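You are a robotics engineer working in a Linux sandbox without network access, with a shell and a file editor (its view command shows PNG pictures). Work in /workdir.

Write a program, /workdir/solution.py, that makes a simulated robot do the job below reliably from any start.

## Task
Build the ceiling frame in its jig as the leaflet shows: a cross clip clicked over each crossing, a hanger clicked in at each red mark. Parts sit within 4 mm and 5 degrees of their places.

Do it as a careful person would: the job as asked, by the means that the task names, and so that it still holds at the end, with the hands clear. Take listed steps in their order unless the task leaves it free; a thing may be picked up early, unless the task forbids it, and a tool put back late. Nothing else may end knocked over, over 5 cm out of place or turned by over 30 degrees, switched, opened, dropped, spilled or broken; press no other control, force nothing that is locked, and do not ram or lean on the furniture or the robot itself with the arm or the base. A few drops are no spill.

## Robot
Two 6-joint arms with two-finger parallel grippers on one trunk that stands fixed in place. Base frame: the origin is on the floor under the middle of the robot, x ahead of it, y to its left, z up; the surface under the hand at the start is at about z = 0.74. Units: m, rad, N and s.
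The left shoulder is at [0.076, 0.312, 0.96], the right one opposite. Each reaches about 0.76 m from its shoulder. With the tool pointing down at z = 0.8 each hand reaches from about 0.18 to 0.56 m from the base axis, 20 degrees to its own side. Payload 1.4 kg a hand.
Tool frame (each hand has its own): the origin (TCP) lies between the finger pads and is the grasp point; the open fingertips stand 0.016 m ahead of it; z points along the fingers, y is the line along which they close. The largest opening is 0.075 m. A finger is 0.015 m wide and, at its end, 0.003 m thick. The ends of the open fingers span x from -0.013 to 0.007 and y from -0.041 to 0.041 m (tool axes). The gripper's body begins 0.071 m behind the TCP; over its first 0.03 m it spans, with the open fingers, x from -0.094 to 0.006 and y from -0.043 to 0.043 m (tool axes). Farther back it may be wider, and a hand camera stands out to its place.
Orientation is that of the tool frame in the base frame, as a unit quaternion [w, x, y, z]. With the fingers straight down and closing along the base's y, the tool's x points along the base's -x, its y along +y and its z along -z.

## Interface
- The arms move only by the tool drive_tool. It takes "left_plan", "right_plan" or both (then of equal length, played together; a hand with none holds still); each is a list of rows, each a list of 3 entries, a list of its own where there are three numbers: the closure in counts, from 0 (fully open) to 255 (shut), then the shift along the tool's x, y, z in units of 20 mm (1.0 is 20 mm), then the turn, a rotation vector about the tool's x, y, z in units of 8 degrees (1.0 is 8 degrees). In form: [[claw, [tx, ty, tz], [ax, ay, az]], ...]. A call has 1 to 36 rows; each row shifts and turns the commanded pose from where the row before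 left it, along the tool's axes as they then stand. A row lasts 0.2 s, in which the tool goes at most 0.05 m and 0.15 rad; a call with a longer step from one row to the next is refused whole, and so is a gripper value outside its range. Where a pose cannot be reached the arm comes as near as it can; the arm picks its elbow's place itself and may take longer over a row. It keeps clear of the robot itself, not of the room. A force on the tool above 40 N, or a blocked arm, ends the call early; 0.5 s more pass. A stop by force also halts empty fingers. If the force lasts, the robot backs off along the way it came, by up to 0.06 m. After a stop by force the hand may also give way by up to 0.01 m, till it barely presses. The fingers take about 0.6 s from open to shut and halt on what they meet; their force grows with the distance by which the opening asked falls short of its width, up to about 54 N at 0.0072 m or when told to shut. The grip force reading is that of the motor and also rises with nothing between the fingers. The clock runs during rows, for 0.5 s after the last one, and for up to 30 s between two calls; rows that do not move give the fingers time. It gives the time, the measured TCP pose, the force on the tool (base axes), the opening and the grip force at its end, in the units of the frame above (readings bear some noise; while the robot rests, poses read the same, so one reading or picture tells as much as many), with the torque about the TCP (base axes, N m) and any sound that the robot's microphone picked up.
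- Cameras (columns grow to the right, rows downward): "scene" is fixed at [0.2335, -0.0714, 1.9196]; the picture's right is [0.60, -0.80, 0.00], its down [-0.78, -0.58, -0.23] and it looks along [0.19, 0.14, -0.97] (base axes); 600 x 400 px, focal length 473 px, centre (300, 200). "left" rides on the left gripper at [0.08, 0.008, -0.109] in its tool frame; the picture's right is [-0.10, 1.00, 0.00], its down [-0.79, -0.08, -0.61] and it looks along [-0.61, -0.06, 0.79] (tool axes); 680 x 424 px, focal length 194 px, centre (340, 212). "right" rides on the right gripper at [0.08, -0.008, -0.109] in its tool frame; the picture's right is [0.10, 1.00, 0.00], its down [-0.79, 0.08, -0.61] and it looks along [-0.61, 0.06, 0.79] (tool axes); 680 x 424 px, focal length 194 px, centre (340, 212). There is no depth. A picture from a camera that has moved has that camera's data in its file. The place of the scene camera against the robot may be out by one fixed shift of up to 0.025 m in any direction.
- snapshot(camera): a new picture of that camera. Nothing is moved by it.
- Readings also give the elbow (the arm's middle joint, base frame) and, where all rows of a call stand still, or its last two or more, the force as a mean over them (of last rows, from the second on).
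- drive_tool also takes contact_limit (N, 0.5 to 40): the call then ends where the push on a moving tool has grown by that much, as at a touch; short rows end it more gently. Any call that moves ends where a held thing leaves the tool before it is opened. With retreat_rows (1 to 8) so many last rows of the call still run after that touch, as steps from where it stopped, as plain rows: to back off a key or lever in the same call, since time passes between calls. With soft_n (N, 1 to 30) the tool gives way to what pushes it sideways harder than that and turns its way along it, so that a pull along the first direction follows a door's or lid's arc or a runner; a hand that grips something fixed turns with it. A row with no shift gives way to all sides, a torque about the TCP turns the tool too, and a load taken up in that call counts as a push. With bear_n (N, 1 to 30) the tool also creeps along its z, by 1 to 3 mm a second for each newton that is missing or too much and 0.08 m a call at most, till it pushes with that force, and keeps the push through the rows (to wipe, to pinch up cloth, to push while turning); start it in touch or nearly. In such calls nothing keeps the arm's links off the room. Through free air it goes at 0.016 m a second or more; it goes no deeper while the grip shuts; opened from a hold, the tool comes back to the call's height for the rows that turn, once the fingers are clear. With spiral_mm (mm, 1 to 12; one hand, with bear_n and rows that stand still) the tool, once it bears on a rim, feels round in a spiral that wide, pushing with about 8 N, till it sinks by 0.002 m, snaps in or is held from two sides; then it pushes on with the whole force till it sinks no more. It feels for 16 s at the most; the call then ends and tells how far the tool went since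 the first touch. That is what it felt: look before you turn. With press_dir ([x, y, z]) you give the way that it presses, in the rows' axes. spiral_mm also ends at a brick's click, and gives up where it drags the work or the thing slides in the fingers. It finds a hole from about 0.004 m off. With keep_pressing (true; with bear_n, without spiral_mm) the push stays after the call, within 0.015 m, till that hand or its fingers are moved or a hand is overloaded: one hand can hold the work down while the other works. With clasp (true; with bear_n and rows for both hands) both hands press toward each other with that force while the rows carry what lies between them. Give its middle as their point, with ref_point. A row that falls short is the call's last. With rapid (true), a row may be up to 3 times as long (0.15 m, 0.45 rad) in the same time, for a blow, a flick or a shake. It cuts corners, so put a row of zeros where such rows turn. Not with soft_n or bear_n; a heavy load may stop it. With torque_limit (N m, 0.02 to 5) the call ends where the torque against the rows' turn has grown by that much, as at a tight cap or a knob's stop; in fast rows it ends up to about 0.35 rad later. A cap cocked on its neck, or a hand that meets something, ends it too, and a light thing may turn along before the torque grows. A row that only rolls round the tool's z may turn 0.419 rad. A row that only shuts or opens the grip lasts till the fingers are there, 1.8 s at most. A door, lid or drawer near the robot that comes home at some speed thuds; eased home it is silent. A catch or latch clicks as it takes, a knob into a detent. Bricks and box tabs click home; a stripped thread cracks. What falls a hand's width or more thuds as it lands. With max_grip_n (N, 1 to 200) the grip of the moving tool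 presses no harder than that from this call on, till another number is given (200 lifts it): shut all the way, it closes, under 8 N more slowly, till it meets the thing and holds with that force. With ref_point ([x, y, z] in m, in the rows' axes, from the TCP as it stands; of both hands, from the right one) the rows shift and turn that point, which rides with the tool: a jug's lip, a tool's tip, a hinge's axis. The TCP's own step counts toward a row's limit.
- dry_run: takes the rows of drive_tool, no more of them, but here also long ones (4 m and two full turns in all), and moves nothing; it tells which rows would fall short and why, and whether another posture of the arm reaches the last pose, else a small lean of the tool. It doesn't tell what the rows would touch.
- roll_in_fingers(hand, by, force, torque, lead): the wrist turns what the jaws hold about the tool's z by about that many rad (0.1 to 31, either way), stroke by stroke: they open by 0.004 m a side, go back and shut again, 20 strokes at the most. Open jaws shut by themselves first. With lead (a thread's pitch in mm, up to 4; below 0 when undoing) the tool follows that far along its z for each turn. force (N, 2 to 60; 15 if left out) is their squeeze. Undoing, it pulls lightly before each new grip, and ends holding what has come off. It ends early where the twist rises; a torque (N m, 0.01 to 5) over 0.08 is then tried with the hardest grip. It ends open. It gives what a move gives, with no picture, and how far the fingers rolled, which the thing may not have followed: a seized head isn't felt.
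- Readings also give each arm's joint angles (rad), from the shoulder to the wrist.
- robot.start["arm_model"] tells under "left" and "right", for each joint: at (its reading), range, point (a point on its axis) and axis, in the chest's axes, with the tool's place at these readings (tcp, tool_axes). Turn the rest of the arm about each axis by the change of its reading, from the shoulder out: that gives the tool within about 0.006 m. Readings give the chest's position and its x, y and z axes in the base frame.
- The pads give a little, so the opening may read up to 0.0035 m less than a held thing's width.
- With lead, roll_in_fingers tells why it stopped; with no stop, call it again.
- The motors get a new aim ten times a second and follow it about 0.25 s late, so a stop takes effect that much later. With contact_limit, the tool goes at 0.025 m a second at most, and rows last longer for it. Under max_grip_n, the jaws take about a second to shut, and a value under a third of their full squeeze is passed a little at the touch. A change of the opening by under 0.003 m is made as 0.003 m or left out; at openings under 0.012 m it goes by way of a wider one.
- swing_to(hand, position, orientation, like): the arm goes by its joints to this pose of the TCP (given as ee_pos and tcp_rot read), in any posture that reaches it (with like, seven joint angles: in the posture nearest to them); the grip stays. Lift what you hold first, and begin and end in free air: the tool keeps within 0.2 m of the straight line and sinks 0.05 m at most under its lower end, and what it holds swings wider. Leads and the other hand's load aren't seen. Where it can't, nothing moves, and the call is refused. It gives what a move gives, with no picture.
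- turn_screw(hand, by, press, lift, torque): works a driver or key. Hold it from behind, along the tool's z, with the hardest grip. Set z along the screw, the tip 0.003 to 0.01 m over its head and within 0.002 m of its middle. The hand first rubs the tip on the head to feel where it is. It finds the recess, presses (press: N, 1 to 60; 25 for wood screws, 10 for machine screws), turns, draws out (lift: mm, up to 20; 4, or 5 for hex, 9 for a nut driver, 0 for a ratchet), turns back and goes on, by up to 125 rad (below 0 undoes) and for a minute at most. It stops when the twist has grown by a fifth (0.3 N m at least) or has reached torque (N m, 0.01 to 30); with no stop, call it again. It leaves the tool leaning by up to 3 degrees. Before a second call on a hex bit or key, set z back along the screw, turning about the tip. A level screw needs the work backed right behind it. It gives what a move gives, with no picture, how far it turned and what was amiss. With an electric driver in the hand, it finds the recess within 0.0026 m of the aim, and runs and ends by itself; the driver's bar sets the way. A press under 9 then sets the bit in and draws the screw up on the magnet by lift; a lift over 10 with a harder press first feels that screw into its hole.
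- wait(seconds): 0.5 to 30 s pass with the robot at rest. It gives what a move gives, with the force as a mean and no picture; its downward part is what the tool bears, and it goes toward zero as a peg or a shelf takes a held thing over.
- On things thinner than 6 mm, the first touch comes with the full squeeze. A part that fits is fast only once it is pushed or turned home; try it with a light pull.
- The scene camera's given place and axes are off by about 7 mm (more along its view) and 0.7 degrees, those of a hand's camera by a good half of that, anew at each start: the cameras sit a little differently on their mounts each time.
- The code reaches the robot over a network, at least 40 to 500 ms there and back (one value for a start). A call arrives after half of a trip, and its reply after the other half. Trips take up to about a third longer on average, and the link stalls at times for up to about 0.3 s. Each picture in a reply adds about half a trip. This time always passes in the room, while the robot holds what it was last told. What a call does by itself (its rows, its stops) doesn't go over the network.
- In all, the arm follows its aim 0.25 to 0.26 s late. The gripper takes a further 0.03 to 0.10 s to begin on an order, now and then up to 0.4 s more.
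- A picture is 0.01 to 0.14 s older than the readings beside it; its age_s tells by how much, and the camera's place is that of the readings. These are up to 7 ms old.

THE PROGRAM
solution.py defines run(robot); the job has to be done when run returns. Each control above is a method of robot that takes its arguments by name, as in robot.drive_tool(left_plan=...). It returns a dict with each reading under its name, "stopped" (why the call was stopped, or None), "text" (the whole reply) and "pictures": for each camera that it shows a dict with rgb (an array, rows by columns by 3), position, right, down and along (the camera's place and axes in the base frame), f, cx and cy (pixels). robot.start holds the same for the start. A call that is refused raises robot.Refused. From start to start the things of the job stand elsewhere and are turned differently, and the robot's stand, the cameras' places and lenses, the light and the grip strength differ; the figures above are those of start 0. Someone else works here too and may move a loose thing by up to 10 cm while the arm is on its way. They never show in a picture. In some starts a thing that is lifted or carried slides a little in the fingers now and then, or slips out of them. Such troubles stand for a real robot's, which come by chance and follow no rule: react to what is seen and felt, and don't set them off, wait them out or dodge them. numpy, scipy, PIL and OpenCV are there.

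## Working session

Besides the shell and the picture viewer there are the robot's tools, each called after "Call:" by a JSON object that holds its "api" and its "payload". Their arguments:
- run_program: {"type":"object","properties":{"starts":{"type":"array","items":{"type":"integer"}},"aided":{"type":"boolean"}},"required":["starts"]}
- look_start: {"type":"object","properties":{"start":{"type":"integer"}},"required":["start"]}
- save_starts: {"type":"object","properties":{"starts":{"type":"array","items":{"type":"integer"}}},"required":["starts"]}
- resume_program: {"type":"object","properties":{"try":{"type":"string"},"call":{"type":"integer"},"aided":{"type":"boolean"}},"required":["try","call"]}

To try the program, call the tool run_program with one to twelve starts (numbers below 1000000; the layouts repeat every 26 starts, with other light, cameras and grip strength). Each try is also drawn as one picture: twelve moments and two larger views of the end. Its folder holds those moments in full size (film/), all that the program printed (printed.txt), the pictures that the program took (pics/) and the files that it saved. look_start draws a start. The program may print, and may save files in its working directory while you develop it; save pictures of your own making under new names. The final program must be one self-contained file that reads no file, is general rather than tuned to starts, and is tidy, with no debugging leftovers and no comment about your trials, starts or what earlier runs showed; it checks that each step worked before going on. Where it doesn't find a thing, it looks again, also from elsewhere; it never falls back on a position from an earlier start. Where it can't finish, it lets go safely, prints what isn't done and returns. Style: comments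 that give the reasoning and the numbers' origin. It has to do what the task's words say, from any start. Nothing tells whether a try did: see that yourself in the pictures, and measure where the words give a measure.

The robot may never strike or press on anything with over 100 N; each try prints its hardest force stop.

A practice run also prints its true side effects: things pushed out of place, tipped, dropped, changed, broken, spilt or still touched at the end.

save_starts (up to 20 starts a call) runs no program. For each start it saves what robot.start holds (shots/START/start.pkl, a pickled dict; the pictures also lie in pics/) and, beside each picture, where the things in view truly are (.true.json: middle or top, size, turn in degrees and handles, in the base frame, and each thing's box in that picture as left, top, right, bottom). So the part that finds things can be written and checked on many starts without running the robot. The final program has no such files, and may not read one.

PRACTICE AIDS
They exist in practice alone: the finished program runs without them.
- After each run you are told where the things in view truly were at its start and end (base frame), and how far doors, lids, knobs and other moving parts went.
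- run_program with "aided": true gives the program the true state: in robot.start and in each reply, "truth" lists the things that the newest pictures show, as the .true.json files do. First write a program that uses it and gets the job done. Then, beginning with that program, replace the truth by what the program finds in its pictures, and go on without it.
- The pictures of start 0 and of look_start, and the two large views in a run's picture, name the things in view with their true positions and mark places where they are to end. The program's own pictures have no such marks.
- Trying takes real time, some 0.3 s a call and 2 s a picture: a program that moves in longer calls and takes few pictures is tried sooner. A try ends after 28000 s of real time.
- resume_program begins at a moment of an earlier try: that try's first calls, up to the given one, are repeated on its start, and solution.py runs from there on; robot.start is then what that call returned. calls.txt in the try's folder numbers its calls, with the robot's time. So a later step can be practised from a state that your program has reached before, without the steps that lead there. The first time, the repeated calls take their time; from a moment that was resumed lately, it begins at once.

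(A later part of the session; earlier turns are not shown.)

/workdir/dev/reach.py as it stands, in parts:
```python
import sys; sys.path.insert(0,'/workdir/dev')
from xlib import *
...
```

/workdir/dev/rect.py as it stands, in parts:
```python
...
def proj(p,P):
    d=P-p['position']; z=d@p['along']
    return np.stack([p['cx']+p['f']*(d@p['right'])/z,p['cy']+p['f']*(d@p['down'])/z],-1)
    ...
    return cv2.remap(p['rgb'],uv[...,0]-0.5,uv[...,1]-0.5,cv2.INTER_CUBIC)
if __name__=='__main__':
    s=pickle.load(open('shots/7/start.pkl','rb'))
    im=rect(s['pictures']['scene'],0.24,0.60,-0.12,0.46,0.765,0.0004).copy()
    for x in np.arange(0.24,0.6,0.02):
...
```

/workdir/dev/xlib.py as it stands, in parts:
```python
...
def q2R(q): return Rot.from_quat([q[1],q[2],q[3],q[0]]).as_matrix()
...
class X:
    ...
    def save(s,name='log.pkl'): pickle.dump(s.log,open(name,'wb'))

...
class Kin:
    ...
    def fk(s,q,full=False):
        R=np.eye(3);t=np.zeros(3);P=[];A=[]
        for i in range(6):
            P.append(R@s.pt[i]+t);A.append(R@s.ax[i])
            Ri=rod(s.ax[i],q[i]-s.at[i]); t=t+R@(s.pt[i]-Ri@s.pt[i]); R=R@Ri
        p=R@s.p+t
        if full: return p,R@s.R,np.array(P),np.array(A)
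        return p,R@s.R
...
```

View /workdir/v/b.png

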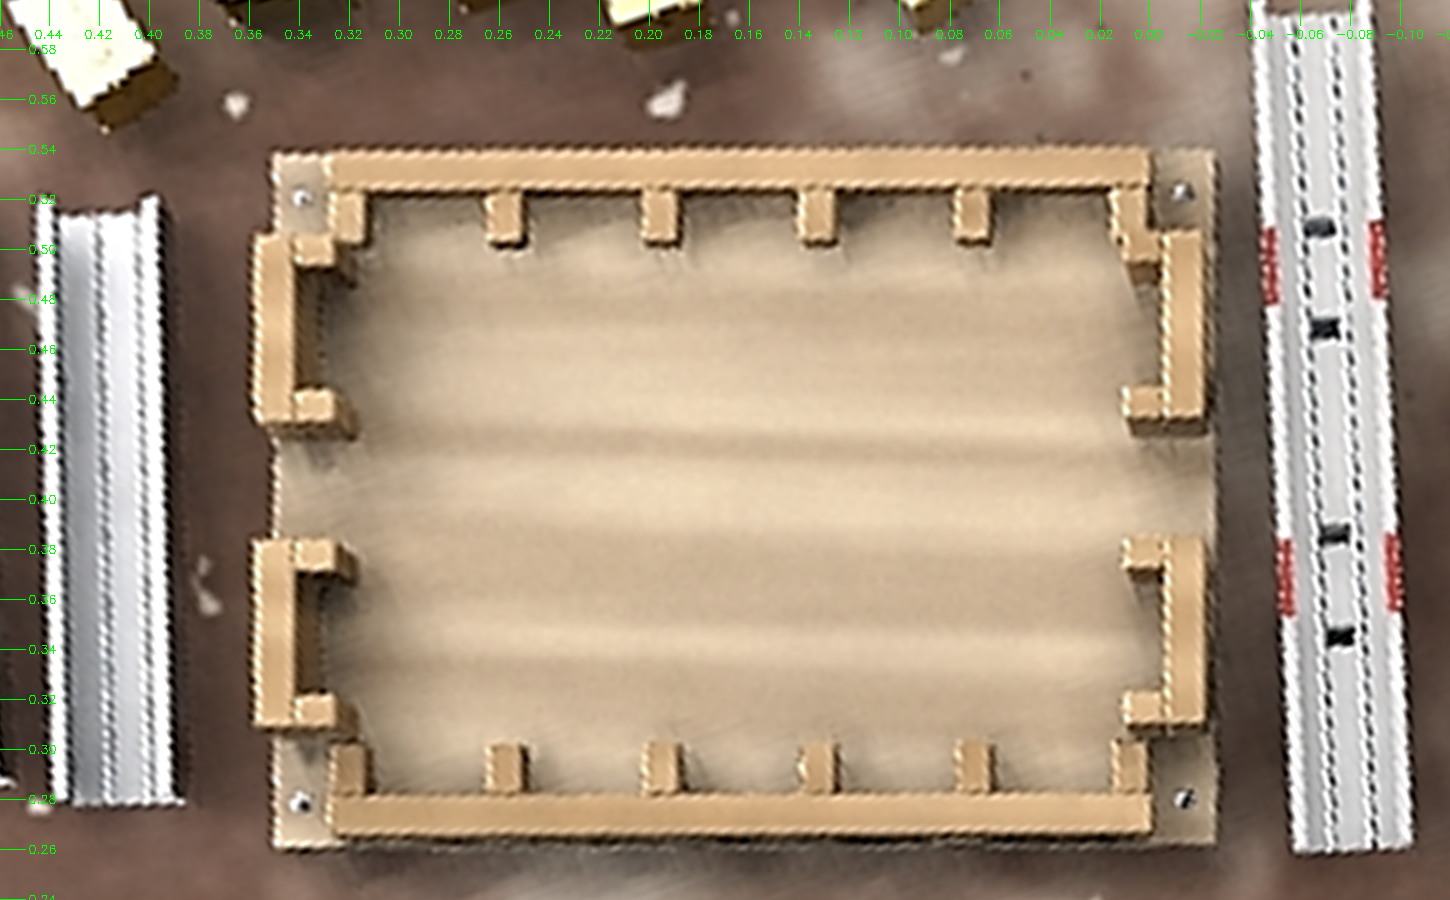

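View /workdir/v/a.png

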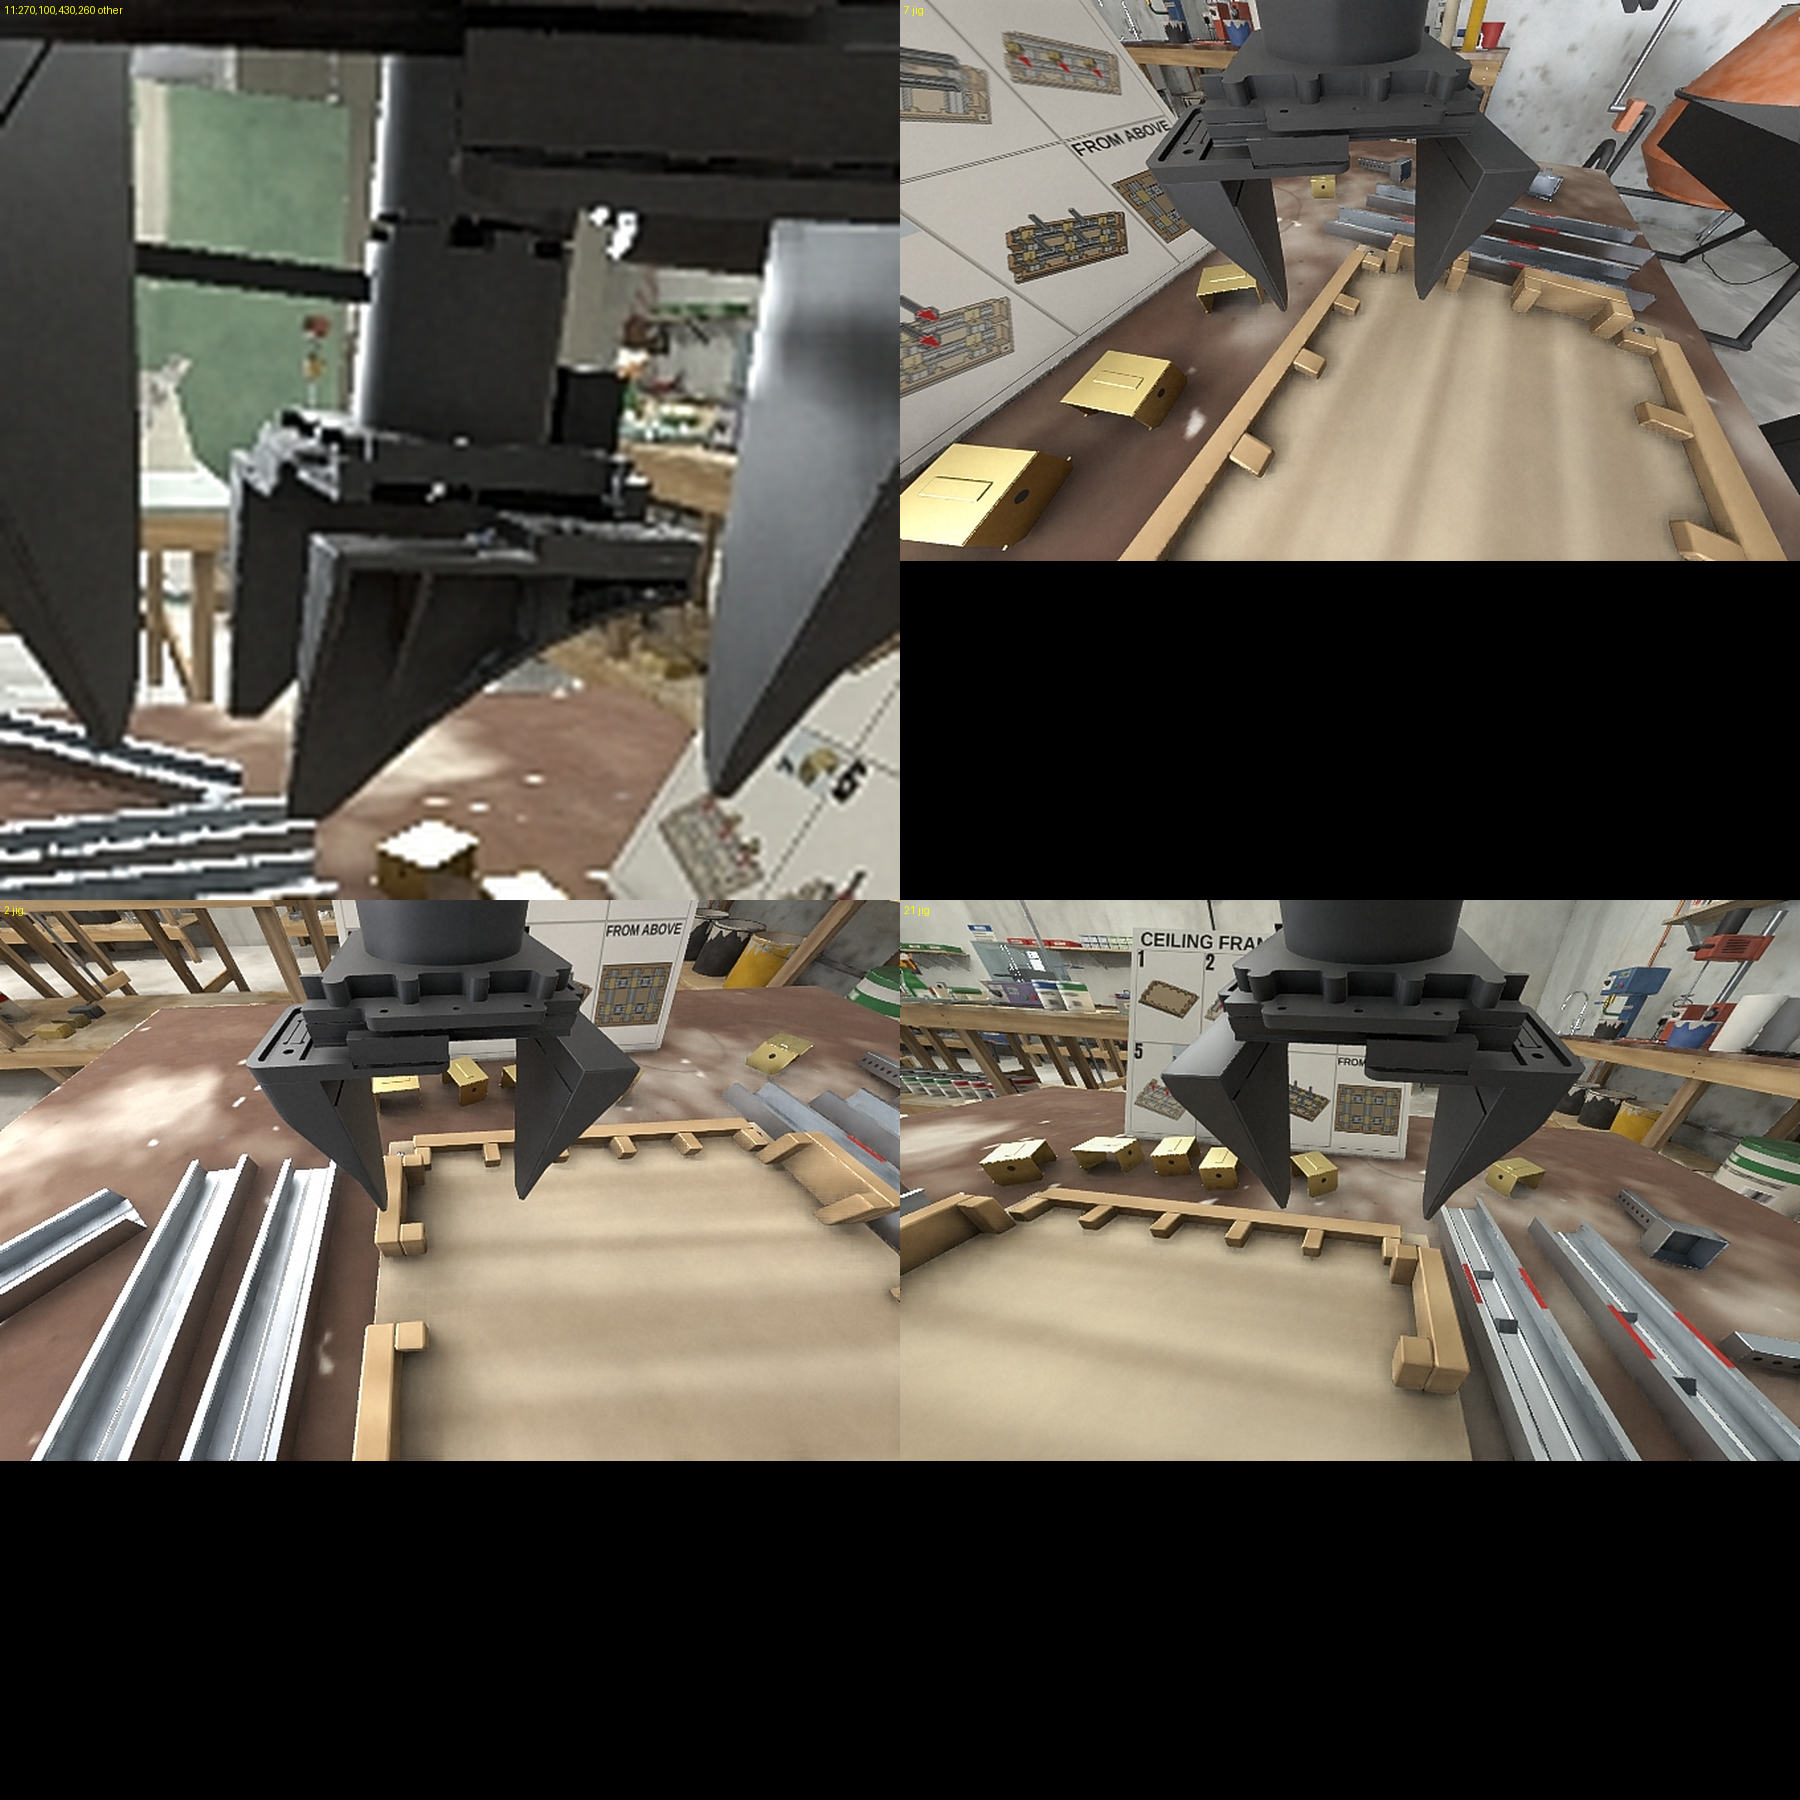

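```bash
cd /workdir; cat > dev/vis.py <<'EOF'
import math, numpy as np, cv2
from scipy.spatial.transform import Rotation
np.set_printoptions(precision=4, suppress=True, linewidth=170)
MM=1e-3
def rot(v):
    a=math.sqrt(v[0]**2+v[1]**2+v[2]**2)
    if a<1e-12: return np.eye(3)
    x,y,z=v[0]/a,v[1]/a,v[2]/a
    K=np.array([[0,-z,y],[z,0,-x],[-y,x,0]])
    return np.eye(3)+math.sin(a)*K+(1-math.cos(a))*K@K
def rotvec(R): return Rotation.from_matrix(R).as_rotvec()
def pose(p=(0,0,0),R=None):
    T=np.eye(4);T[:3,3]=p
    if R is not None: T[:3,:3]=R
    return T
def inv(T): return pose(-T[:3,:3].T@T[:3,3],T[:3,:3].T)
def ap(T,P): return P@T[:3,:3].T+T[:3,3]
def flat(x,y,z,yaw): return pose((x,y,z),rot((0,0,yaw)))
def nudge(T,d): return pose(T[:3,3]+d[:3],rot(d[3:])@T[:3,:3])
def diff(A,B): return np.r_[A[:3,3]-B[:3,3],rotvec(A[:3,:3]@B[:3,:3].T)]
def campose(p):
    R=np.array([p['right'],p['down'],p['along']]).T
    return pose(p['position'],Rotation.from_matrix(R).as_matrix())
def box(x0,x1,y0,y1,z0,z1): return np.sort(np.array([[x0,y0,z0],[x1,y1,z1]],float),0)*MM
class Shape:
    def __init__(s,boxes,step,keep=None):
        s.boxes=np.array(boxes);P=[];D=[];I=[];N=[]
        eps=0.2*MM
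        for k,(lo,hi) in enumerate(s.boxes):
            for a in range(3):
                b,c=(a+1)%3,(a+2)%3; L=hi[a]-lo[a]
                if L<2.5*MM: continue
                n=max(1,int(round(L/step))) if keep is None else keep.counts[(k,a)]
                if keep is None: s.__dict__.setdefault('counts',{})[(k,a)]=n
                for i in(0,1):
                    for j in(0,1):
                        p=np.zeros((n,3));p[:,a]=lo[a]+L*(np.arange(n)+.5)/n;p[:,b]=(lo,hi)[i][b];p[:,c]=(lo,hi)[j][c]
                        P.append(p);D.append(np.tile(np.eye(3)[a],(n,1)));I.append(np.full(n,len(I)))
        P,D,I=map(np.concatenate,(P,D,I))
        if keep is None:
            B,C=np.roll(D,1,1),np.roll(D,2,1)
            occ=sum(s.inside(P+eps*(i*B+j*C)).astype(int) for i in(-1,1) for j in(-1,1))
            s.sel=(occ%2==1)
        else: s.sel=keep.sel
        s.P,s.D,s.I=P[s.sel],D[s.sel],I[s.sel]
    def inside(s,P): return ((P[:,None]>s.boxes[:,0])&(P[:,None]<s.boxes[:,1])).all(2).any(1)
    def hides(s,eye,P):
        d=P-eye; L=np.linalg.norm(d,axis=1); d=np.where(np.abs(d)<1e-9,1e-9,d)
        a=(s.boxes[:,0]+5e-5-eye)[None]/d[:,None];b=(s.boxes[:,1]-5e-5-eye)[None]/d[:,None]
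        t0=np.minimum(a,b).max(2);t1=np.maximum(a,b).min(2)
        return ((t0<t1)&(t1>0)&(t0<1-0.3*MM/L[:,None])).any(1)
class Img:
    def __init__(s,p):
        s.p=p;s.f=p['f'];s.c=np.array([p['cx']-.5,p['cy']-.5]);s.h,s.w=p['rgb'].shape[:2]
        g=np.log(p['rgb'].astype(np.float32)+20)
        s.lab=np.dstack([g.mean(2),2*(g[...,0]-g[...,2]),2*(g[...,1]-(g[...,0]+g[...,2])/2)])
        s.lab=cv2.GaussianBlur(s.lab,(0,0),0.7)
    def px(s,Q): return s.c+s.f*Q[:,:2]/Q[:,2:]
    def profile(s,uv,n,k,ds=0.5):
        t=np.stack([-n[:,1],n[:,0]],1); S=np.arange(-k-ds,k+ds+1e-6,ds); acc=0
        for o in(-1.2,0,1.2):
            m=((uv+o*t)[:,None]+S[None,:,None]*n[:,None]).astype(np.float32)
            acc=acc+cv2.remap(s.lab,m[...,0],m[...,1],cv2.INTER_LINEAR,borderMode=cv2.BORDER_REPLICATE)
        g=(acc[:,2:]-acc[:,:-2])/(6*ds)
        return S[1:-1],np.linalg.norm(g,axis=2)
def edges(im,Q,D):
    uv=im.px(Q); t=D[:,:2]-Q[:,:2]/Q[:,2:]*D[:,2:]; t/=np.linalg.norm(t,axis=1)[:,None]+1e-12
    n=np.stack([-t[:,1],t[:,0]],1)
    g=np.c_[n,-(n*Q[:,:2]).sum(1)/Q[:,2]]*(im.f/Q[:,2:])
    return uv,n,g
def peaks(S,G):
    pk=np.zeros_like(G); m=(G[:,1:-1]>=G[:,:-2])&(G[:,1:-1]>G[:,2:])
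    pk[:,1:-1]=m*G[:,1:-1]**2/(G[:,1:-1]**2+0.04**2)
    off=np.zeros_like(G); den=G[:,:-2]-2*G[:,1:-1]+G[:,2:]
    off[:,1:-1]=np.where(m,0.5*(G[:,:-2]-G[:,2:])/np.minimum(den,-1e-9),0)*(S[1]-S[0])
    return S[None]+off,pk
def draw(im,sets,scale=2):
    o=cv2.resize(im.p['rgb'],None,fx=scale,fy=scale,interpolation=cv2.INTER_CUBIC)
    for uv,col in sets:
        for u in (uv+.5)*scale-.5: cv2.circle(o,(int(u[0]*16),int(u[1]*16)),12,col,-1,cv2.LINE_AA,4)
    return o
EOF
cat > dev/jigfit.py <<'EOF'
import sys,pickle; sys.path.insert(0,'/workdir/dev')
from vis import *
from PIL import Image
PAR=dict(px=139.5,py=188,t0=10,ri=121.5,ro=137.5,rl=162,rz=22,pitch=125,sw=25,bw=12,bi=100,bz=22,ei=171.5,eo=187.5,ec=60,ew=25,ez=40,ki=156,kz=40)
def jig(p,keep=None):
    g=type('o',(),p);B=[box(-g.px,g.px,-g.py,g.py,0,g.t0)]
    for s in(-1,1):
        B.append(box(s*g.ri,s*g.ro,-g.rl,g.rl,g.t0,g.rz))
        for c in(-1,0,1):
            for t in(-1,1): B.append(box(s*g.bi,s*g.ri,c*g.pitch+t*g.sw,c*g.pitch+t*(g.sw+g.bw),g.t0,g.bz))
        for c in(-1,1):
            B.append(box(c*g.ec-g.ew-g.bw,c*g.ec+g.ew+g.bw,s*g.ei,s*g.eo,g.t0,g.ez))
            for t in(-1,1): B.append(box(c*g.ec+t*g.ew,c*g.ec+t*(g.ew+g.bw),s*g.ki,s*g.ei,g.t0,g.kz))
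    return Shape(B,5*MM,keep)
def gmask(im):
    v=cv2.GaussianBlur(im.p['rgb'].astype(np.float32),(0,0),1.5); m=((v.max(2)<95)&(v[...,0]-v[...,2]<8)).astype(np.uint8)
    m=cv2.morphologyEx(m,cv2.MORPH_OPEN,np.ones((5,5))); m[310:,220:460]=1
    return cv2.dilate(m,np.ones((9,9)))
def visible(im,sh,Tco):
    Q=ap(Tco,sh.P); ok=Q[:,2]>0.02; uv=im.px(np.where(ok[:,None],Q,1))
    ok&=(uv[:,0]>4)&(uv[:,0]<im.w-5)&(uv[:,1]>4)&(uv[:,1]<im.h-5)
    i=np.nonzero(ok)[0]; i=i[~sh.hides(inv(Tco)[:3,3],sh.P[i])]
    if not hasattr(im,'mask'): im.mask=gmask(im)
    return i[im.mask[uv[i,1].astype(int),uv[i,0].astype(int)]==0]
def meas(im,sh,Tco,sig,i=None):
    i=visible(im,sh,Tco) if i is None else i
    Q=ap(Tco,sh.P[i]);uv,n,g=edges(im,Q,sh.D[i]@Tco[:3,:3].T)
    S,pk=peaks(*im.profile(uv,n,max(3,2.5*sig)))
    w=pk*np.exp(-.5*(S/sig)**2); W=w.sum(1)
    r=(w*S).sum(1)/(W+1e-9); wt=W/(W+0.15)
    return i,Q,g,r,wt,uv,w.max(1)
def fit(im,sh,Tco,sigs):
    for sig in sigs:
        i=visible(im,sh,Tco)
        if len(i)<30: return Tco,0
        for it in range(3):
            i,Q,g,r,wt,uv,sc=meas(im,sh,Tco,sig,i)
            Jm=np.c_[g,np.cross(Q,g)]
            d=np.linalg.solve(Jm.T@(Jm*wt[:,None])+np.diag([1e4]*3+[1e3]*3),Jm.T@(wt*r))
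            Tco=pose(d[:3],rot(d[3:]))@Tco
    return Tco,sc.mean()
if __name__=='__main__':
    L=pickle.load(open('runs/006_start7/log.pkl','rb')); sh=jig(PAR); Tj=flat(0.403,0.165,0.74,0)
    out={};rng=np.random.default_rng(0)
    for k,(tag,cam,o,st) in enumerate(L):
        if k>22 or k in(13,15,16): continue
        im=Img(o['pictures'][cam]); T0=inv(campose(im.p))@Tj
        best=(None,-1)
        for t in range(25):
            d=rng.normal(size=6)*np.r_[[.005]*3,[.035]*3]*(t>0)
            T,sc=fit(im,sh,pose(d[:3],rot(d[3:]))@T0,[8,5,3,1.5,1])
            if sc>best[1]: best=(T,sc)
        T,sc=best; out[k]=T
        e=diff(Tj@inv(T),campose(im.p)); print(k,cam,'%.2f'%sc,e[:3]*1000,np.degrees(e[3:]),flush=True)
    pickle.dump(out,open('dev/jig7.pkl','wb'))
EOF
time python3 dev/jigfit.py
```

```text
0 left 0.75 [18.7584 -6.4356  0.8735] [1.0412 1.8573 1.7945]
1 left 0.75 [17.2005 -8.9316 -0.565 ] [0.7519 1.8682 1.5858]
2 left 0.77 [18.4382 -9.2936  0.1988] [-0.0609  1.9492  1.5058]
3 left 0.57 [8.1018 8.4058 7.8023] [-0.9283  0.8183 -0.7088]
4 left 0.74 [21.3162 -0.3879 -0.1763] [2.0688 1.8428 1.8815]
5 left 0.71 [19.5886 -1.7161 -1.2829] [3.4184 2.3123 1.7983]
6 left 0.69 [21.0024 -0.2915 -3.4061] [1.5222 1.69   1.702 ]
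7 left 0.73 [18.8809 -4.5409  0.8692] [1.8846 2.5521 1.5612]
8 left 0.83 [19.9247 -3.9344 -0.9597] [1.3207 2.0843 1.5843]
9 left 0.71 [18.1593 -8.0563  0.9151] [0.5523 1.9046 1.491 ]
10 left 0.56 [6.996 0.751 1.358] [-3.7924 -0.2304 -1.8416]
11 right 0.85 [15.6953 -5.2488 -0.3294] [-2.0053  0.8055 -0.5465]
12 left 0.80 [20.4651 -6.3491  0.3441] [0.982  2.0005 1.7759]
14 left 0.85 [24.0932 -7.3462 -3.3323] [0.5614 2.4485 1.6091]
17 right 0.61 [15.711   1.5875 -6.0428] [-1.8339  0.3952 -0.641 ]
18 right 0.72 [17.6463 -7.6444 -4.4577] [-2.1661  0.7706 -0.164 ]
19 right 0.46 [2.7696 1.5013 1.5526] [-4.4151 -0.6571 -2.6363]
20 right 0.52 [13.3539 -8.0383 -4.3994] [-3.3781 -1.3044  0.3855]
21 right 0.44 [ -5.5161  -2.7545 -13.8349] [ 0.7494 -5.0726  1.9498]
22 right 0.66 [10.4883 -7.8572 -3.5083] [-3.539  -0.2621 -1.7794]
real	0m21.950s
user	0m21.964s
sys	0m0.104s
```

```bash
cd /workdir; cat > dev/jigba.py <<'EOF'
import sys,pickle; sys.path.insert(0,'/workdir/dev')
from jigfit import *
def ba(make,PAR,views,fixed,sigs):
    names=[k for k in PAR if k not in fixed]; PAR=dict(PAR)
    for sig in sigs:
        sh=make(PAR); dP=[]
        for nme in names:
            q=dict(PAR);q[nme]+=0.01; dP.append((make(q,sh).P-sh.P)/0.01)
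        dP=np.array(dP); H=np.eye(len(names))*3;b=np.zeros(len(names));scs=[]
        for v in views:
            im,T=v; T,sc=fit(im,sh,T,[sig]); v[1]=T; scs.append(sc)
            i,Q,g,r,wt,uv,_=meas(im,sh,T,sig)
            A=np.c_[g,np.cross(Q,g)];B=np.einsum('nk,pnk->np',g@T[:3,:3],dP[:,i])
            AA=np.linalg.inv(A.T@(A*wt[:,None])+np.eye(6)*10);AB=A.T@(B*wt[:,None])
            H+=B.T@(B*wt[:,None])-AB.T@AA@AB; b+=B.T@(wt*r)-AB.T@AA@(A.T@(wt*r))
        d=np.linalg.solve(H,b)*1.3
        for nme,x in zip(names,d): PAR[nme]+=x
    print({k:round(float(v),2) for k,v in PAR.items()},np.mean(scs)); print(np.sqrt(np.diag(np.linalg.inv(H))))
    return PAR
if __name__=='__main__':
    L=pickle.load(open('runs/006_start7/log.pkl','rb')); sh=jig(PAR); Tj=flat(0.385,0.171,0.74,0)
    views=[];rng=np.random.default_rng(0);ks=[]
    for k,(tag,cam,o,st) in enumerate(L):
        if k>22 or k in(13,15,16): continue
        im=Img(o['pictures'][cam]); C=campose(im.p); C=nudge(C,np.r_[0,0,0,np.radians([1,2,1.6] if cam=='left' else [-2,.7,-.5])]); T0=inv(C)@Tj
        best=(None,-1)
        for t in range(20):
            d=rng.normal(size=6)*np.r_[[.003]*3,[.015]*3]*(t>0)
            T,sc=fit(im,sh,pose(d[:3],rot(d[3:]))@T0,[5,3,1.5,1])
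            if sc>best[1]: best=(T,sc)
        views.append([im,best[0]]);ks.append(k)
    P=ba(jig,PAR,views,['pitch'],[2,2,2,1.5,1.5,1.5,1,1,1,1,1,1]); sh=jig(P)
    for k,(im,T) in zip(ks,views):
        T,sc=fit(im,sh,T,[1]); e=diff(Tj@inv(T),campose(im.p)); cam=L[k][1]
        print(k,cam,'%.2f'%sc,e[:3]*1000,np.degrees(e[3:]),'tool',np.degrees(campose(im.p)[:3,:3].T@e[3:]))
    pickle.dump({k:v[1] for k,v in zip(ks,views)},open('dev/jig7.pkl','wb'))
    im,T=views[3]; Image.fromarray(draw(im,[(im.px(ap(T,sh.P[visible(im,sh,T)])),(0,255,0))],3)[::-1,::-1][400:,300:1800]).save('v/a.png')
EOF
time python3 dev/jigba.py
```

```text
{'px': 139.83, 'py': 189.21, 't0': 11.59, 'ri': 121.12, 'ro': 136.74, 'rl': 164.48, 'rz': 21.29, 'pitch': 125.0, 'sw': 25.18, 'bw': 12.41, 'bi': 100.38, 'bz': 21.37, 'ei': 170.89, 'eo': 186.42, 'ec': 60.06, 'ew': 24.49, 'ez': 39.92, 'ki': 155.9, 'kz': 39.48} 0.862741800198623
[0.0815 0.0933 0.2561 0.0559 0.069  0.0995 0.2574 0.0299 0.034  0.0521 0.2591 0.0668 0.0896 0.0377 0.033  0.2585 0.0639 0.2603]
0 left 0.85 [ 1.9622 -0.1533  0.9994] [0.9372 2.0734 1.7934] tool [ 2.1405  1.6911 -0.9757]
1 left 0.86 [ 1.1988 -1.9615 -0.1355] [0.4691 2.4662 1.5448] tool [ 2.5348  1.2543 -0.8309]
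2 left 0.86 [ 1.3167 -4.4243  1.5387] [0.0906 2.3707 1.6397] tool [ 2.3792  0.869  -1.3789]
3 left 0.87 [3.05   1.1981 0.0027] [1.5186 1.782  1.673 ] tool [ 1.92    2.0852 -0.4958]
4 left 0.86 [ 3.533   6.9745 -1.5214] [1.6741 1.9259 1.8674] tool [ 1.4745 -0.4839 -2.7551]
5 left 0.86 [ 1.8577  8.1396 -3.7532] [2.0554 2.3961 1.7394] tool [ 1.8826  0.0248 -3.0735]
6 left 0.84 [ 4.3735  5.9956 -4.1983] [1.4042 2.0328 1.6184] tool [-0.0321 -0.9301 -2.803 ]
7 left 0.85 [ 0.3415  3.1019 -1.0591] [1.2421 2.3849 1.5544] tool [ 2.1454 -0.0237 -2.2458]
8 left 0.89 [ 1.8091  2.9219 -2.2522] [1.0775 2.1019 1.5999] tool [ 0.8764 -0.727  -2.6157]
9 left 0.80 [ 1.1244 -2.1281  1.3784] [0.5095 2.1261 1.5107] tool [ 2.1751  1.1396 -1.016 ]
10 left 0.85 [ 0.6339 -5.5307  0.1286] [-0.375   2.2784  1.4175] tool [ 2.2377  1.4495 -0.4819]
11 right 0.90 [-1.3975 -0.2718 -2.7733] [-1.6855  0.9284 -0.5264] tool [ 1.9081 -0.3068  0.495 ]
12 left 0.88 [2.3818 0.1772 0.079 ] [0.881  2.0032 1.7874] tool [ 2.0809  1.644  -0.975 ]
14 left 0.91 [ 4.9106 -2.9338 -4.8667] [0.9055 2.2616 1.585 ] tool [-0.2457  2.8882  0.2117]
17 right 0.87 [-1.0796 -4.4867 -7.3728] [-1.9351  0.6279 -0.5429] tool [1.8842 0.0254 0.9396]
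18 right 0.86 [-0.0503 -1.9165 -6.1672] [-1.8825  0.7086 -0.0924] tool [ 2.0089 -0.0582 -0.1253]
19 right 0.83 [-0.5376 -3.7749 -9.0991] [-1.9547  0.1656 -0.5907] tool [ 1.9371 -0.1059  0.6586]
20 right 0.86 [-0.9417 -7.9806 -9.6328] [-2.1785  0.1395 -0.6103] tool [1.0969 1.1126 1.6421]
21 right 0.88 [ 4.3373 -3.5081 -7.3412] [-1.5117  0.6056 -0.1707] tool [ 0.7726 -0.8913 -1.1356]
22 right 0.86 [-0.4033 -4.8821 -8.2791] [-2.3687  0.2349 -0.5429] tool [ 2.3752 -0.2242  0.5186]
real	0m16.579s
user	0m16.669s
sys	0m0.108s
```

View /workdir/v/a.png

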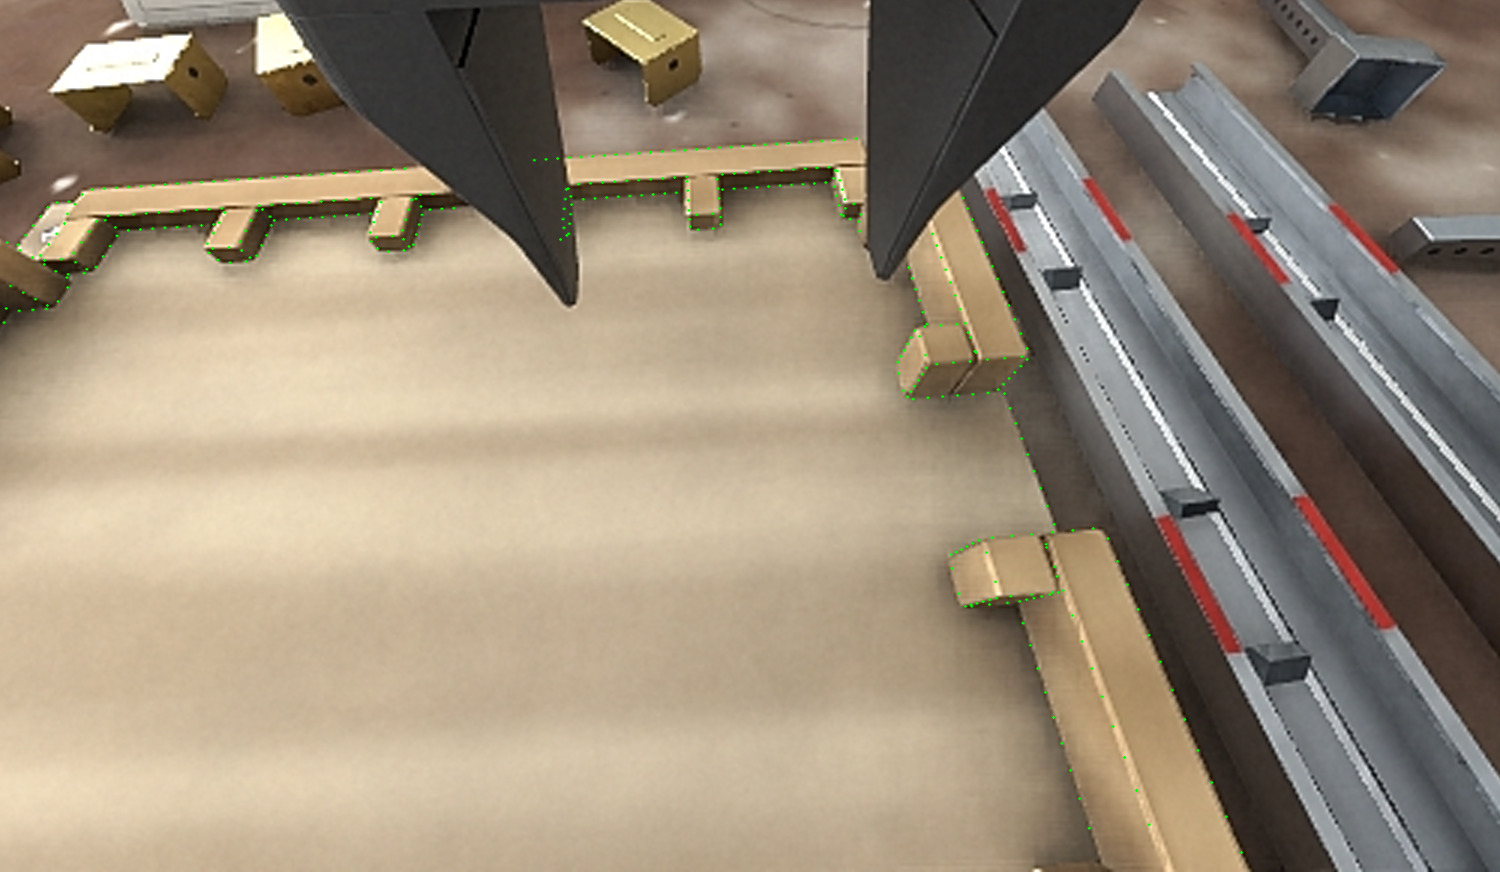

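```bash
cd /workdir; cat > dev/armcal.py <<'EOF'
import sys,pickle; sys.path.insert(0,'/workdir/dev')
from vis import *
import xlib
from scipy.optimize import least_squares
start=pickle.load(open('shots/7/start.pkl','rb'))
L=pickle.load(open('runs/006_start7/log.pkl','rb')); Ts=pickle.load(open('dev/jig7.pkl','rb'))
K={h:xlib.Kin(start,h) for h in('left','right')}
D=[]
for k,T in Ts.items():
    tag,cam,o,st=L[k]; q=np.array(st[cam+'_joint angles'])[xlib.J]
    Tt=pose(st[cam+'_ee_pos'],xlib.q2R(st[cam+'_tcp_rot'])); C=campose(o['pictures'][cam])
    p,R,P,A=K[cam].fk(q,True)
    M=inv(Tt)@C
    print(k,cam,q,'fk-read',diff(pose(p,R),Tt)*1000,'mount',M[:3,3]*1000)
    # gravity torque: masses at elbow, wrist, hand
    ms=[(1.0,(P[1]+P[2])/2,1),(1.2,(P[2]+P[3])/2,2),(0.4,P[4],3),(0.9,p+R@[-.04,0,-.11],5)]
    tau=np.array([sum(np.cross(c-P[j],[0,0,-9.81*m])@A[j] for m,c,l in ms if l>=j) for j in range(6)])
    D.append((cam,P,A,tau,C,T,k))
def model(x,d,mode):
    cam,P,A,tau,C,T,k=d; o=6+(0 if cam=='left' else 18)
    dq=x[o:o+6]+(x[o+12:o+18]*tau if mode>0 else 0)
    E=np.eye(4)
    for j in range(6): E=E@pose(P[j])@pose(R=rot(A[j]*dq[j]))@pose(-P[j])
    return E@C@pose(x[o+6:o+9],rot(x[o+9:o+12]))
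for mode in(0,1):
    def res(x,show=False):
        Tj=flat(0.385+x[0],0.171+x[1],0.74+x[2],x[3]); r=[]
        for d in D:
            e=diff(Tj@inv(d[5]),model(x,d,mode)); r.append(e/np.r_[[.001]*3,[.003]*3])
            if show: print(d[6],d[0],e[:3]*1000,np.degrees(e[3:]),d[3])
        pr=np.r_[[.02,.02,.001,.05,1,1],np.tile(np.r_[[.04]*6,[.002]*3,[.004]*3,[.01]*6],2)]
        return np.r_[np.concatenate(r),x/pr]
    x=least_squares(res,np.zeros(42)).x; res(x,True); print(x[:4]);
    for o in(6,24): print('dq',np.degrees(x[o:o+6]),'mount',x[o+6:o+9]*1000,np.degrees(x[o+9:o+12]),'sag',np.degrees(x[o+12:o+18]))
EOF
python3 dev/armcal.py | cut -c1-200
```

```text
0 left [0.319 0.391 1.827 0.916 1.566 0.319] fk-read [ 0.7395  0.5773  0.3933 -0.9642  0.0326  0.4071] mount [  80.1456    7.0456 -109.3271]
1 left [0.241 0.794 1.225 0.958 1.62  0.237] fk-read [ 0.4258  0.8175 -0.2302  0.7121  0.4926  0.5621] mount [  80.1799    6.8149 -109.1076]
2 left [-0.023  0.641  1.599  0.909  1.578 -0.026] fk-read [ 0.0898 -0.1088 -0.3553 -0.9282  1.3202  1.4109] mount [  80.0803    6.9525 -108.6681]
3 left [0.515 0.838 1.222 1.066 1.571 0.51 ] fk-read [0.247  0.3884 0.0207 0.4541 0.061  1.4338] mount [  80.8214    5.3451 -108.79  ]
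4 left [ 0.599  0.737  1.391  1.026  1.567 -0.962] fk-read [ 0.2567 -0.3625 -0.098  -0.4612 -0.5635 -1.0655] mount [  78.5705    7.8021 -108.6699]
5 left [ 0.667  0.731  1.323  0.869  1.304 -0.878] fk-read [-0.0193  0.0905  0.2004  0.4006  0.5876 -0.4919] mount [  78.6134    7.8924 -108.3077]
6 left [ 0.564  0.218  2.224  0.698  1.56  -1.529] fk-read [-0.0258  0.2057 -0.1331 -0.9007  0.3182  0.0573] mount [  79.0352    8.0494 -108.7802]
7 left [ 0.435  0.77   1.299  0.923  1.478 -0.618] fk-read [ 0.0337  0.2836 -0.0507 -0.0818  0.8709  1.5988] mount [  79.217     7.4044 -108.7659]
8 left [ 0.408  0.482  1.428  1.236  1.562 -1.154] fk-read [ 0.4067  0.4368  0.1643  0.6771  0.2701 -2.0754] mount [  79.0446    8.034  -108.5184]
9 left [0.169 0.202 2.143 0.803 1.576 0.155] fk-read [-0.0504  0.3007  0.0819  0.1638 -0.7745 -1.5904] mount [  80.4322    6.3928 -108.6803]
10 left [-0.017  0.695  1.546  0.74   1.649  0.503] fk-read [ 0.3542  0.0263  0.2453 -0.9133 -0.91    2.5798] mount [  79.4417    6.927  -108.3537]
11 right [ 0.63   0.293  1.422  0.819  1.216 -0.464] fk-read [-0.0109 -0.2596  0.1558 -0.2377  1.536  -0.6384] mount [  78.9944   -8.6757 -109.7635]
12 left [0.305 0.627 1.14  1.384 1.578 0.321] fk-read [ 0.458   0.7452 -0.467   1.7352 -1.5152  0.3829] mount [  80.4808    6.7531 -108.6139]
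14 left [0.234 0.415 1.438 1.29  1.566 1.623] fk-read [ 0.2737 -0.0085  0.2464  1.0692 -1.0791 -0.0441] mount [  81.5103    7.691  -108.9042]
17 right [ 0.873  1.103  0.604  1.152  1.34  -0.672] fk-read [-0.5019  0.2594  0.1792  0.3321  0.9176  0.5954] mount [  78.7384   -9.1454 -110.9179]
18 right [ 0.768  0.979  0.963  0.712  1.431 -0.253] fk-read [ 0.0377 -0.1403 -0.3676 -0.5399  0.7109 -0.3917] mount [  79.1023   -8.1839 -109.5508]
19 right [ 1.019  1.218  0.473  1.442  1.571 -0.532] fk-read [ 0.3134 -0.087   0.5108  0.245  -0.4366  0.4347] mount [  79.8685   -8.7578 -110.3353]
20 right [ 1.066  0.99   0.923  1.243  1.574 -1.381] fk-read [ 0.4636 -0.3133 -0.1429 -0.244   1.1951 -0.0225] mount [  80.6589   -8.4206 -109.9802]
21 right [0.744 1.038 0.805 1.025 1.796 0.696] fk-read [-0.1464  0.0575 -0.2007 -0.7017 -0.4661  0.9007] mount [  78.699    -7.5156 -110.1696]
22 right [ 1.002  1.094  0.707  0.88   1.316 -0.494] fk-read [-0.2484  0.6079 -0.1024 -0.4674 -0.6286  0.1569] mount [  79.1      -8.7143 -109.691 ]
0 left [0.987  0.4866 0.3572] [ 0.0054 -0.1339  0.1452] [ 0.      7.4102  4.4516  0.133   0.0145 -0.0002]
1 left [ 0.0516 -0.5765  0.2329] [-0.0223  0.2193 -0.1057] [ 0.     10.4958  4.9568  0.3558 -0.0149  0.0003]
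2 left [ 0.6372 -0.9425  0.1133] [-0.0673 -0.0271 -0.0017] [ 0.      9.0302  4.3861  0.1096 -0.0035  0.0003]
3 left [ 0.6281  0.8335 -0.3988] [ 0.1831 -0.1816  0.0222] [ 0.     10.478   4.7047  0.1473  0.0182 -0.0003]
4 left [ 0.3327  1.497  -0.8335] [0.0829 0.0115 0.2217] [ 0.      9.8053  4.5856  0.1174 -0.0263 -0.0004]
5 left [-0.651   1.5838 -0.7692] [0.3763 0.0165 0.1515] [ 0.     10.1894  5.0043  0.4401  0.1032  0.    ]
6 left [ 1.0225 -0.7605 -0.4663] [-0.1481  0.0268 -0.0208] [ 0.      5.6318  3.9539  0.1564 -0.0292  0.    ]
7 left [-0.6632 -0.2601 -0.0806] [ 0.1947  0.0151 -0.0966] [ 0.     10.2936  4.8869  0.3401  0.0263  0.0004]
8 left [-1.145  -1.118  -0.1343] [-0.1189 -0.1069 -0.043 ] [ 0.      8.4133  4.814   0.1349 -0.0272 -0.0003]
9 left [ 0.9474 -0.4281  0.4552] [-0.1019 -0.1873 -0.1308] [0.     5.7159 4.1596 0.1114 0.0039 0.0002]
10 left [-0.5445 -1.1496  0.8976] [-0.2894  0.0293 -0.2247] [ 0.      9.6017  4.6282  0.3536 -0.0205 -0.0004]
11 right [-1.2158  0.8187  1.4895] [0.0155 0.0041 0.1439] [ 0.      7.8336  5.589   0.9085  0.1299 -0.0001]
12 left [-0.4572  1.5072 -0.5868] [-0.0304 -0.1894  0.1481] [0.     9.3623 4.8059 0.1085 0.0087 0.0003]
14 left [-1.0687 -0.2912  0.3441] [ 0.0545  0.0285 -0.0611] [0.     7.9839 4.8537 0.1557 0.0387 0.0001]
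17 right [0.6165 0.0047 0.0911] [ 0.0077  0.0783 -0.1134] [ 0.     12.1324  5.1979  0.5211  0.0888  0.    ]
18 right [0.1211 1.1199 1.1998] [-0.0815 -0.0717  0.4917] [ 0.     11.8892  5.4411  0.7793  0.0538 -0.0001]
19 right [ 0.5289 -0.196  -1.9401] [ 0.0472 -0.2654 -0.3107] [ 0.     12.0953  4.8047  0.1364 -0.0178  0.0002]
20 right [ 0.1554 -1.2117 -1.656 ] [-0.0206  0.027  -0.3581] [ 0.     11.3004  4.805   0.1273 -0.0363 -0.0005]
21 right [-0.662  -0.1652  1.4478] [ 0.0787 -0.2442  0.263 ] [ 0.     11.9021  5.2097  0.5099 -0.0849 -0.0003]
22 right [ 0.4008 -0.7731 -0.5273] [-0.4091 -0.0631  0.0205] [ 0.     12.35    5.4473  0.7454  0.098   0.0004]
[-0.0087  0.0085  0.0008  0.0225]
dq [-1.2443 -0.3085  1.192   1.5506  0.2398  1.6335] mount [ 1.4401 -2.4347 -0.985 ] [-0.0351 -0.0186 -0.0897] sag [ 0.  0.  0. -0. -0. -0.]
dq [ 0.5985  1.4028 -0.927   1.147   0.85   -0.311 ] mount [3.4152 0.9533 3.4298] [0.149  0.2957 0.1011] sag [0. 0. 0. 0. 0. 0.]
0 left [0.8779 0.4815 0.4406] [ 0.0314 -0.0461  0.1491] [ 0.      7.4102  4.4516  0.133   0.0145 -0.0002]
1 left [ 0.3333 -0.6519  0.1733] [-0.0441  0.0641 -0.0999] [ 0.     10.4958  4.9568  0.3558 -0.0149  0.0003]
2 left [ 0.4049 -0.7181  0.0482] [-0.0603  0.076   0.0016] [ 0.      9.0302  4.3861  0.1096 -0.0035  0.0003]
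3 left [ 0.394   0.6823 -0.4234] [ 0.179  -0.1804  0.0262] [ 0.     10.478   4.7047  0.1473  0.0182 -0.0003]
4 left [ 0.1946  1.4815 -0.8648] [0.1267 0.0305 0.2241] [ 0.      9.8053  4.5856  0.1174 -0.0263 -0.0004]
5 left [-0.2617  1.084  -0.7414] [ 0.2152 -0.1153  0.1457] [ 0.     10.1894  5.0043  0.4401  0.1032  0.    ]
6 left [ 0.611  -0.5013 -0.8422] [-0.0198  0.1886 -0.0181] [ 0.      5.6318  3.9539  0.1564 -0.0292  0.    ]
7 left [-0.4152 -0.3818 -0.1217] [ 0.1356 -0.1033 -0.0938] [ 0.     10.2936  4.8869  0.3401  0.0263  0.0004]
8 left [-0.962  -1.1076  0.1373] [-0.0989 -0.1274 -0.0403] [ 0.      8.4133  4.814   0.1349 -0.0272 -0.0003]
9 left [ 0.6141 -0.2627  0.6108] [-0.0684 -0.0058 -0.1273] [0.     5.7159 4.1596 0.1114 0.0039 0.0002]
10 left [-0.3356 -1.007   0.6572] [-0.2728 -0.0396 -0.2184] [ 0.      9.6017  4.6282  0.3536 -0.0205 -0.0004]
11 right [-0.7951  1.1729  0.3529] [-0.0566  0.0309  0.1379] [ 0.      7.8336  5.589   0.9085  0.1299 -0.0001]
12 left [-0.5606  1.4849 -0.4188] [-0.0273 -0.1885  0.1519] [0.     9.3623 4.8059 0.1085 0.0087 0.0003]
14 left [-0.8162 -0.4529  0.6963] [ 0.0292  0.0125 -0.0563] [0.     7.9839 4.8537 0.1557 0.0387 0.0001]
17 right [ 0.4906 -0.1197  0.205 ] [ 0.0521  0.0451 -0.1196] [ 0.     12.1324  5.1979  0.5211  0.0888  0.    ]
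18 right [0.2262 1.0387 0.8538] [-0.0443 -0.1379  0.4886] [ 0.     11.8892  5.4411  0.7793  0.0538 -0.0001]
19 right [ 0.1846 -0.1878 -1.1499] [ 0.0235 -0.2042 -0.3289] [ 0.     12.0953  4.8047  0.1364 -0.0178  0.0002]
20 right [-0.1637 -1.0672 -1.1276] [-0.0703  0.0727 -0.3757] [ 0.     11.3004  4.805   0.1273 -0.0363 -0.0005]
21 right [-0.498  -0.305   1.6239] [ 0.0861 -0.1891  0.249 ] [ 0.     11.9021  5.2097  0.5099 -0.0849 -0.0003]
22 right [ 0.5008 -0.6836 -0.7623] [-0.3402 -0.13    0.017 ] [ 0.     12.35    5.4473  0.7454  0.098   0.0004]
[-0.0095  0.0084  0.0007  0.0212]
dq [-1.1889 -0.5869  0.3564  1.3989  0.2357  1.6112] mount [ 1.4304 -2.5347 -0.6247] [-0.0402 -0.022  -0.0917] sag [-0.      0.0085  0.2376  0.4506  0.5557 -0.0013]
dq [ 0.7026  0.6228  1.6505  0.7724  0.9101 -0.1573] mount [3.1789 0.2788 3.7066] [0.1025 0.2841 0.102 ] sag [-0.      0.0472 -0.4336  0.6096  0.1324 -0.0006]
```

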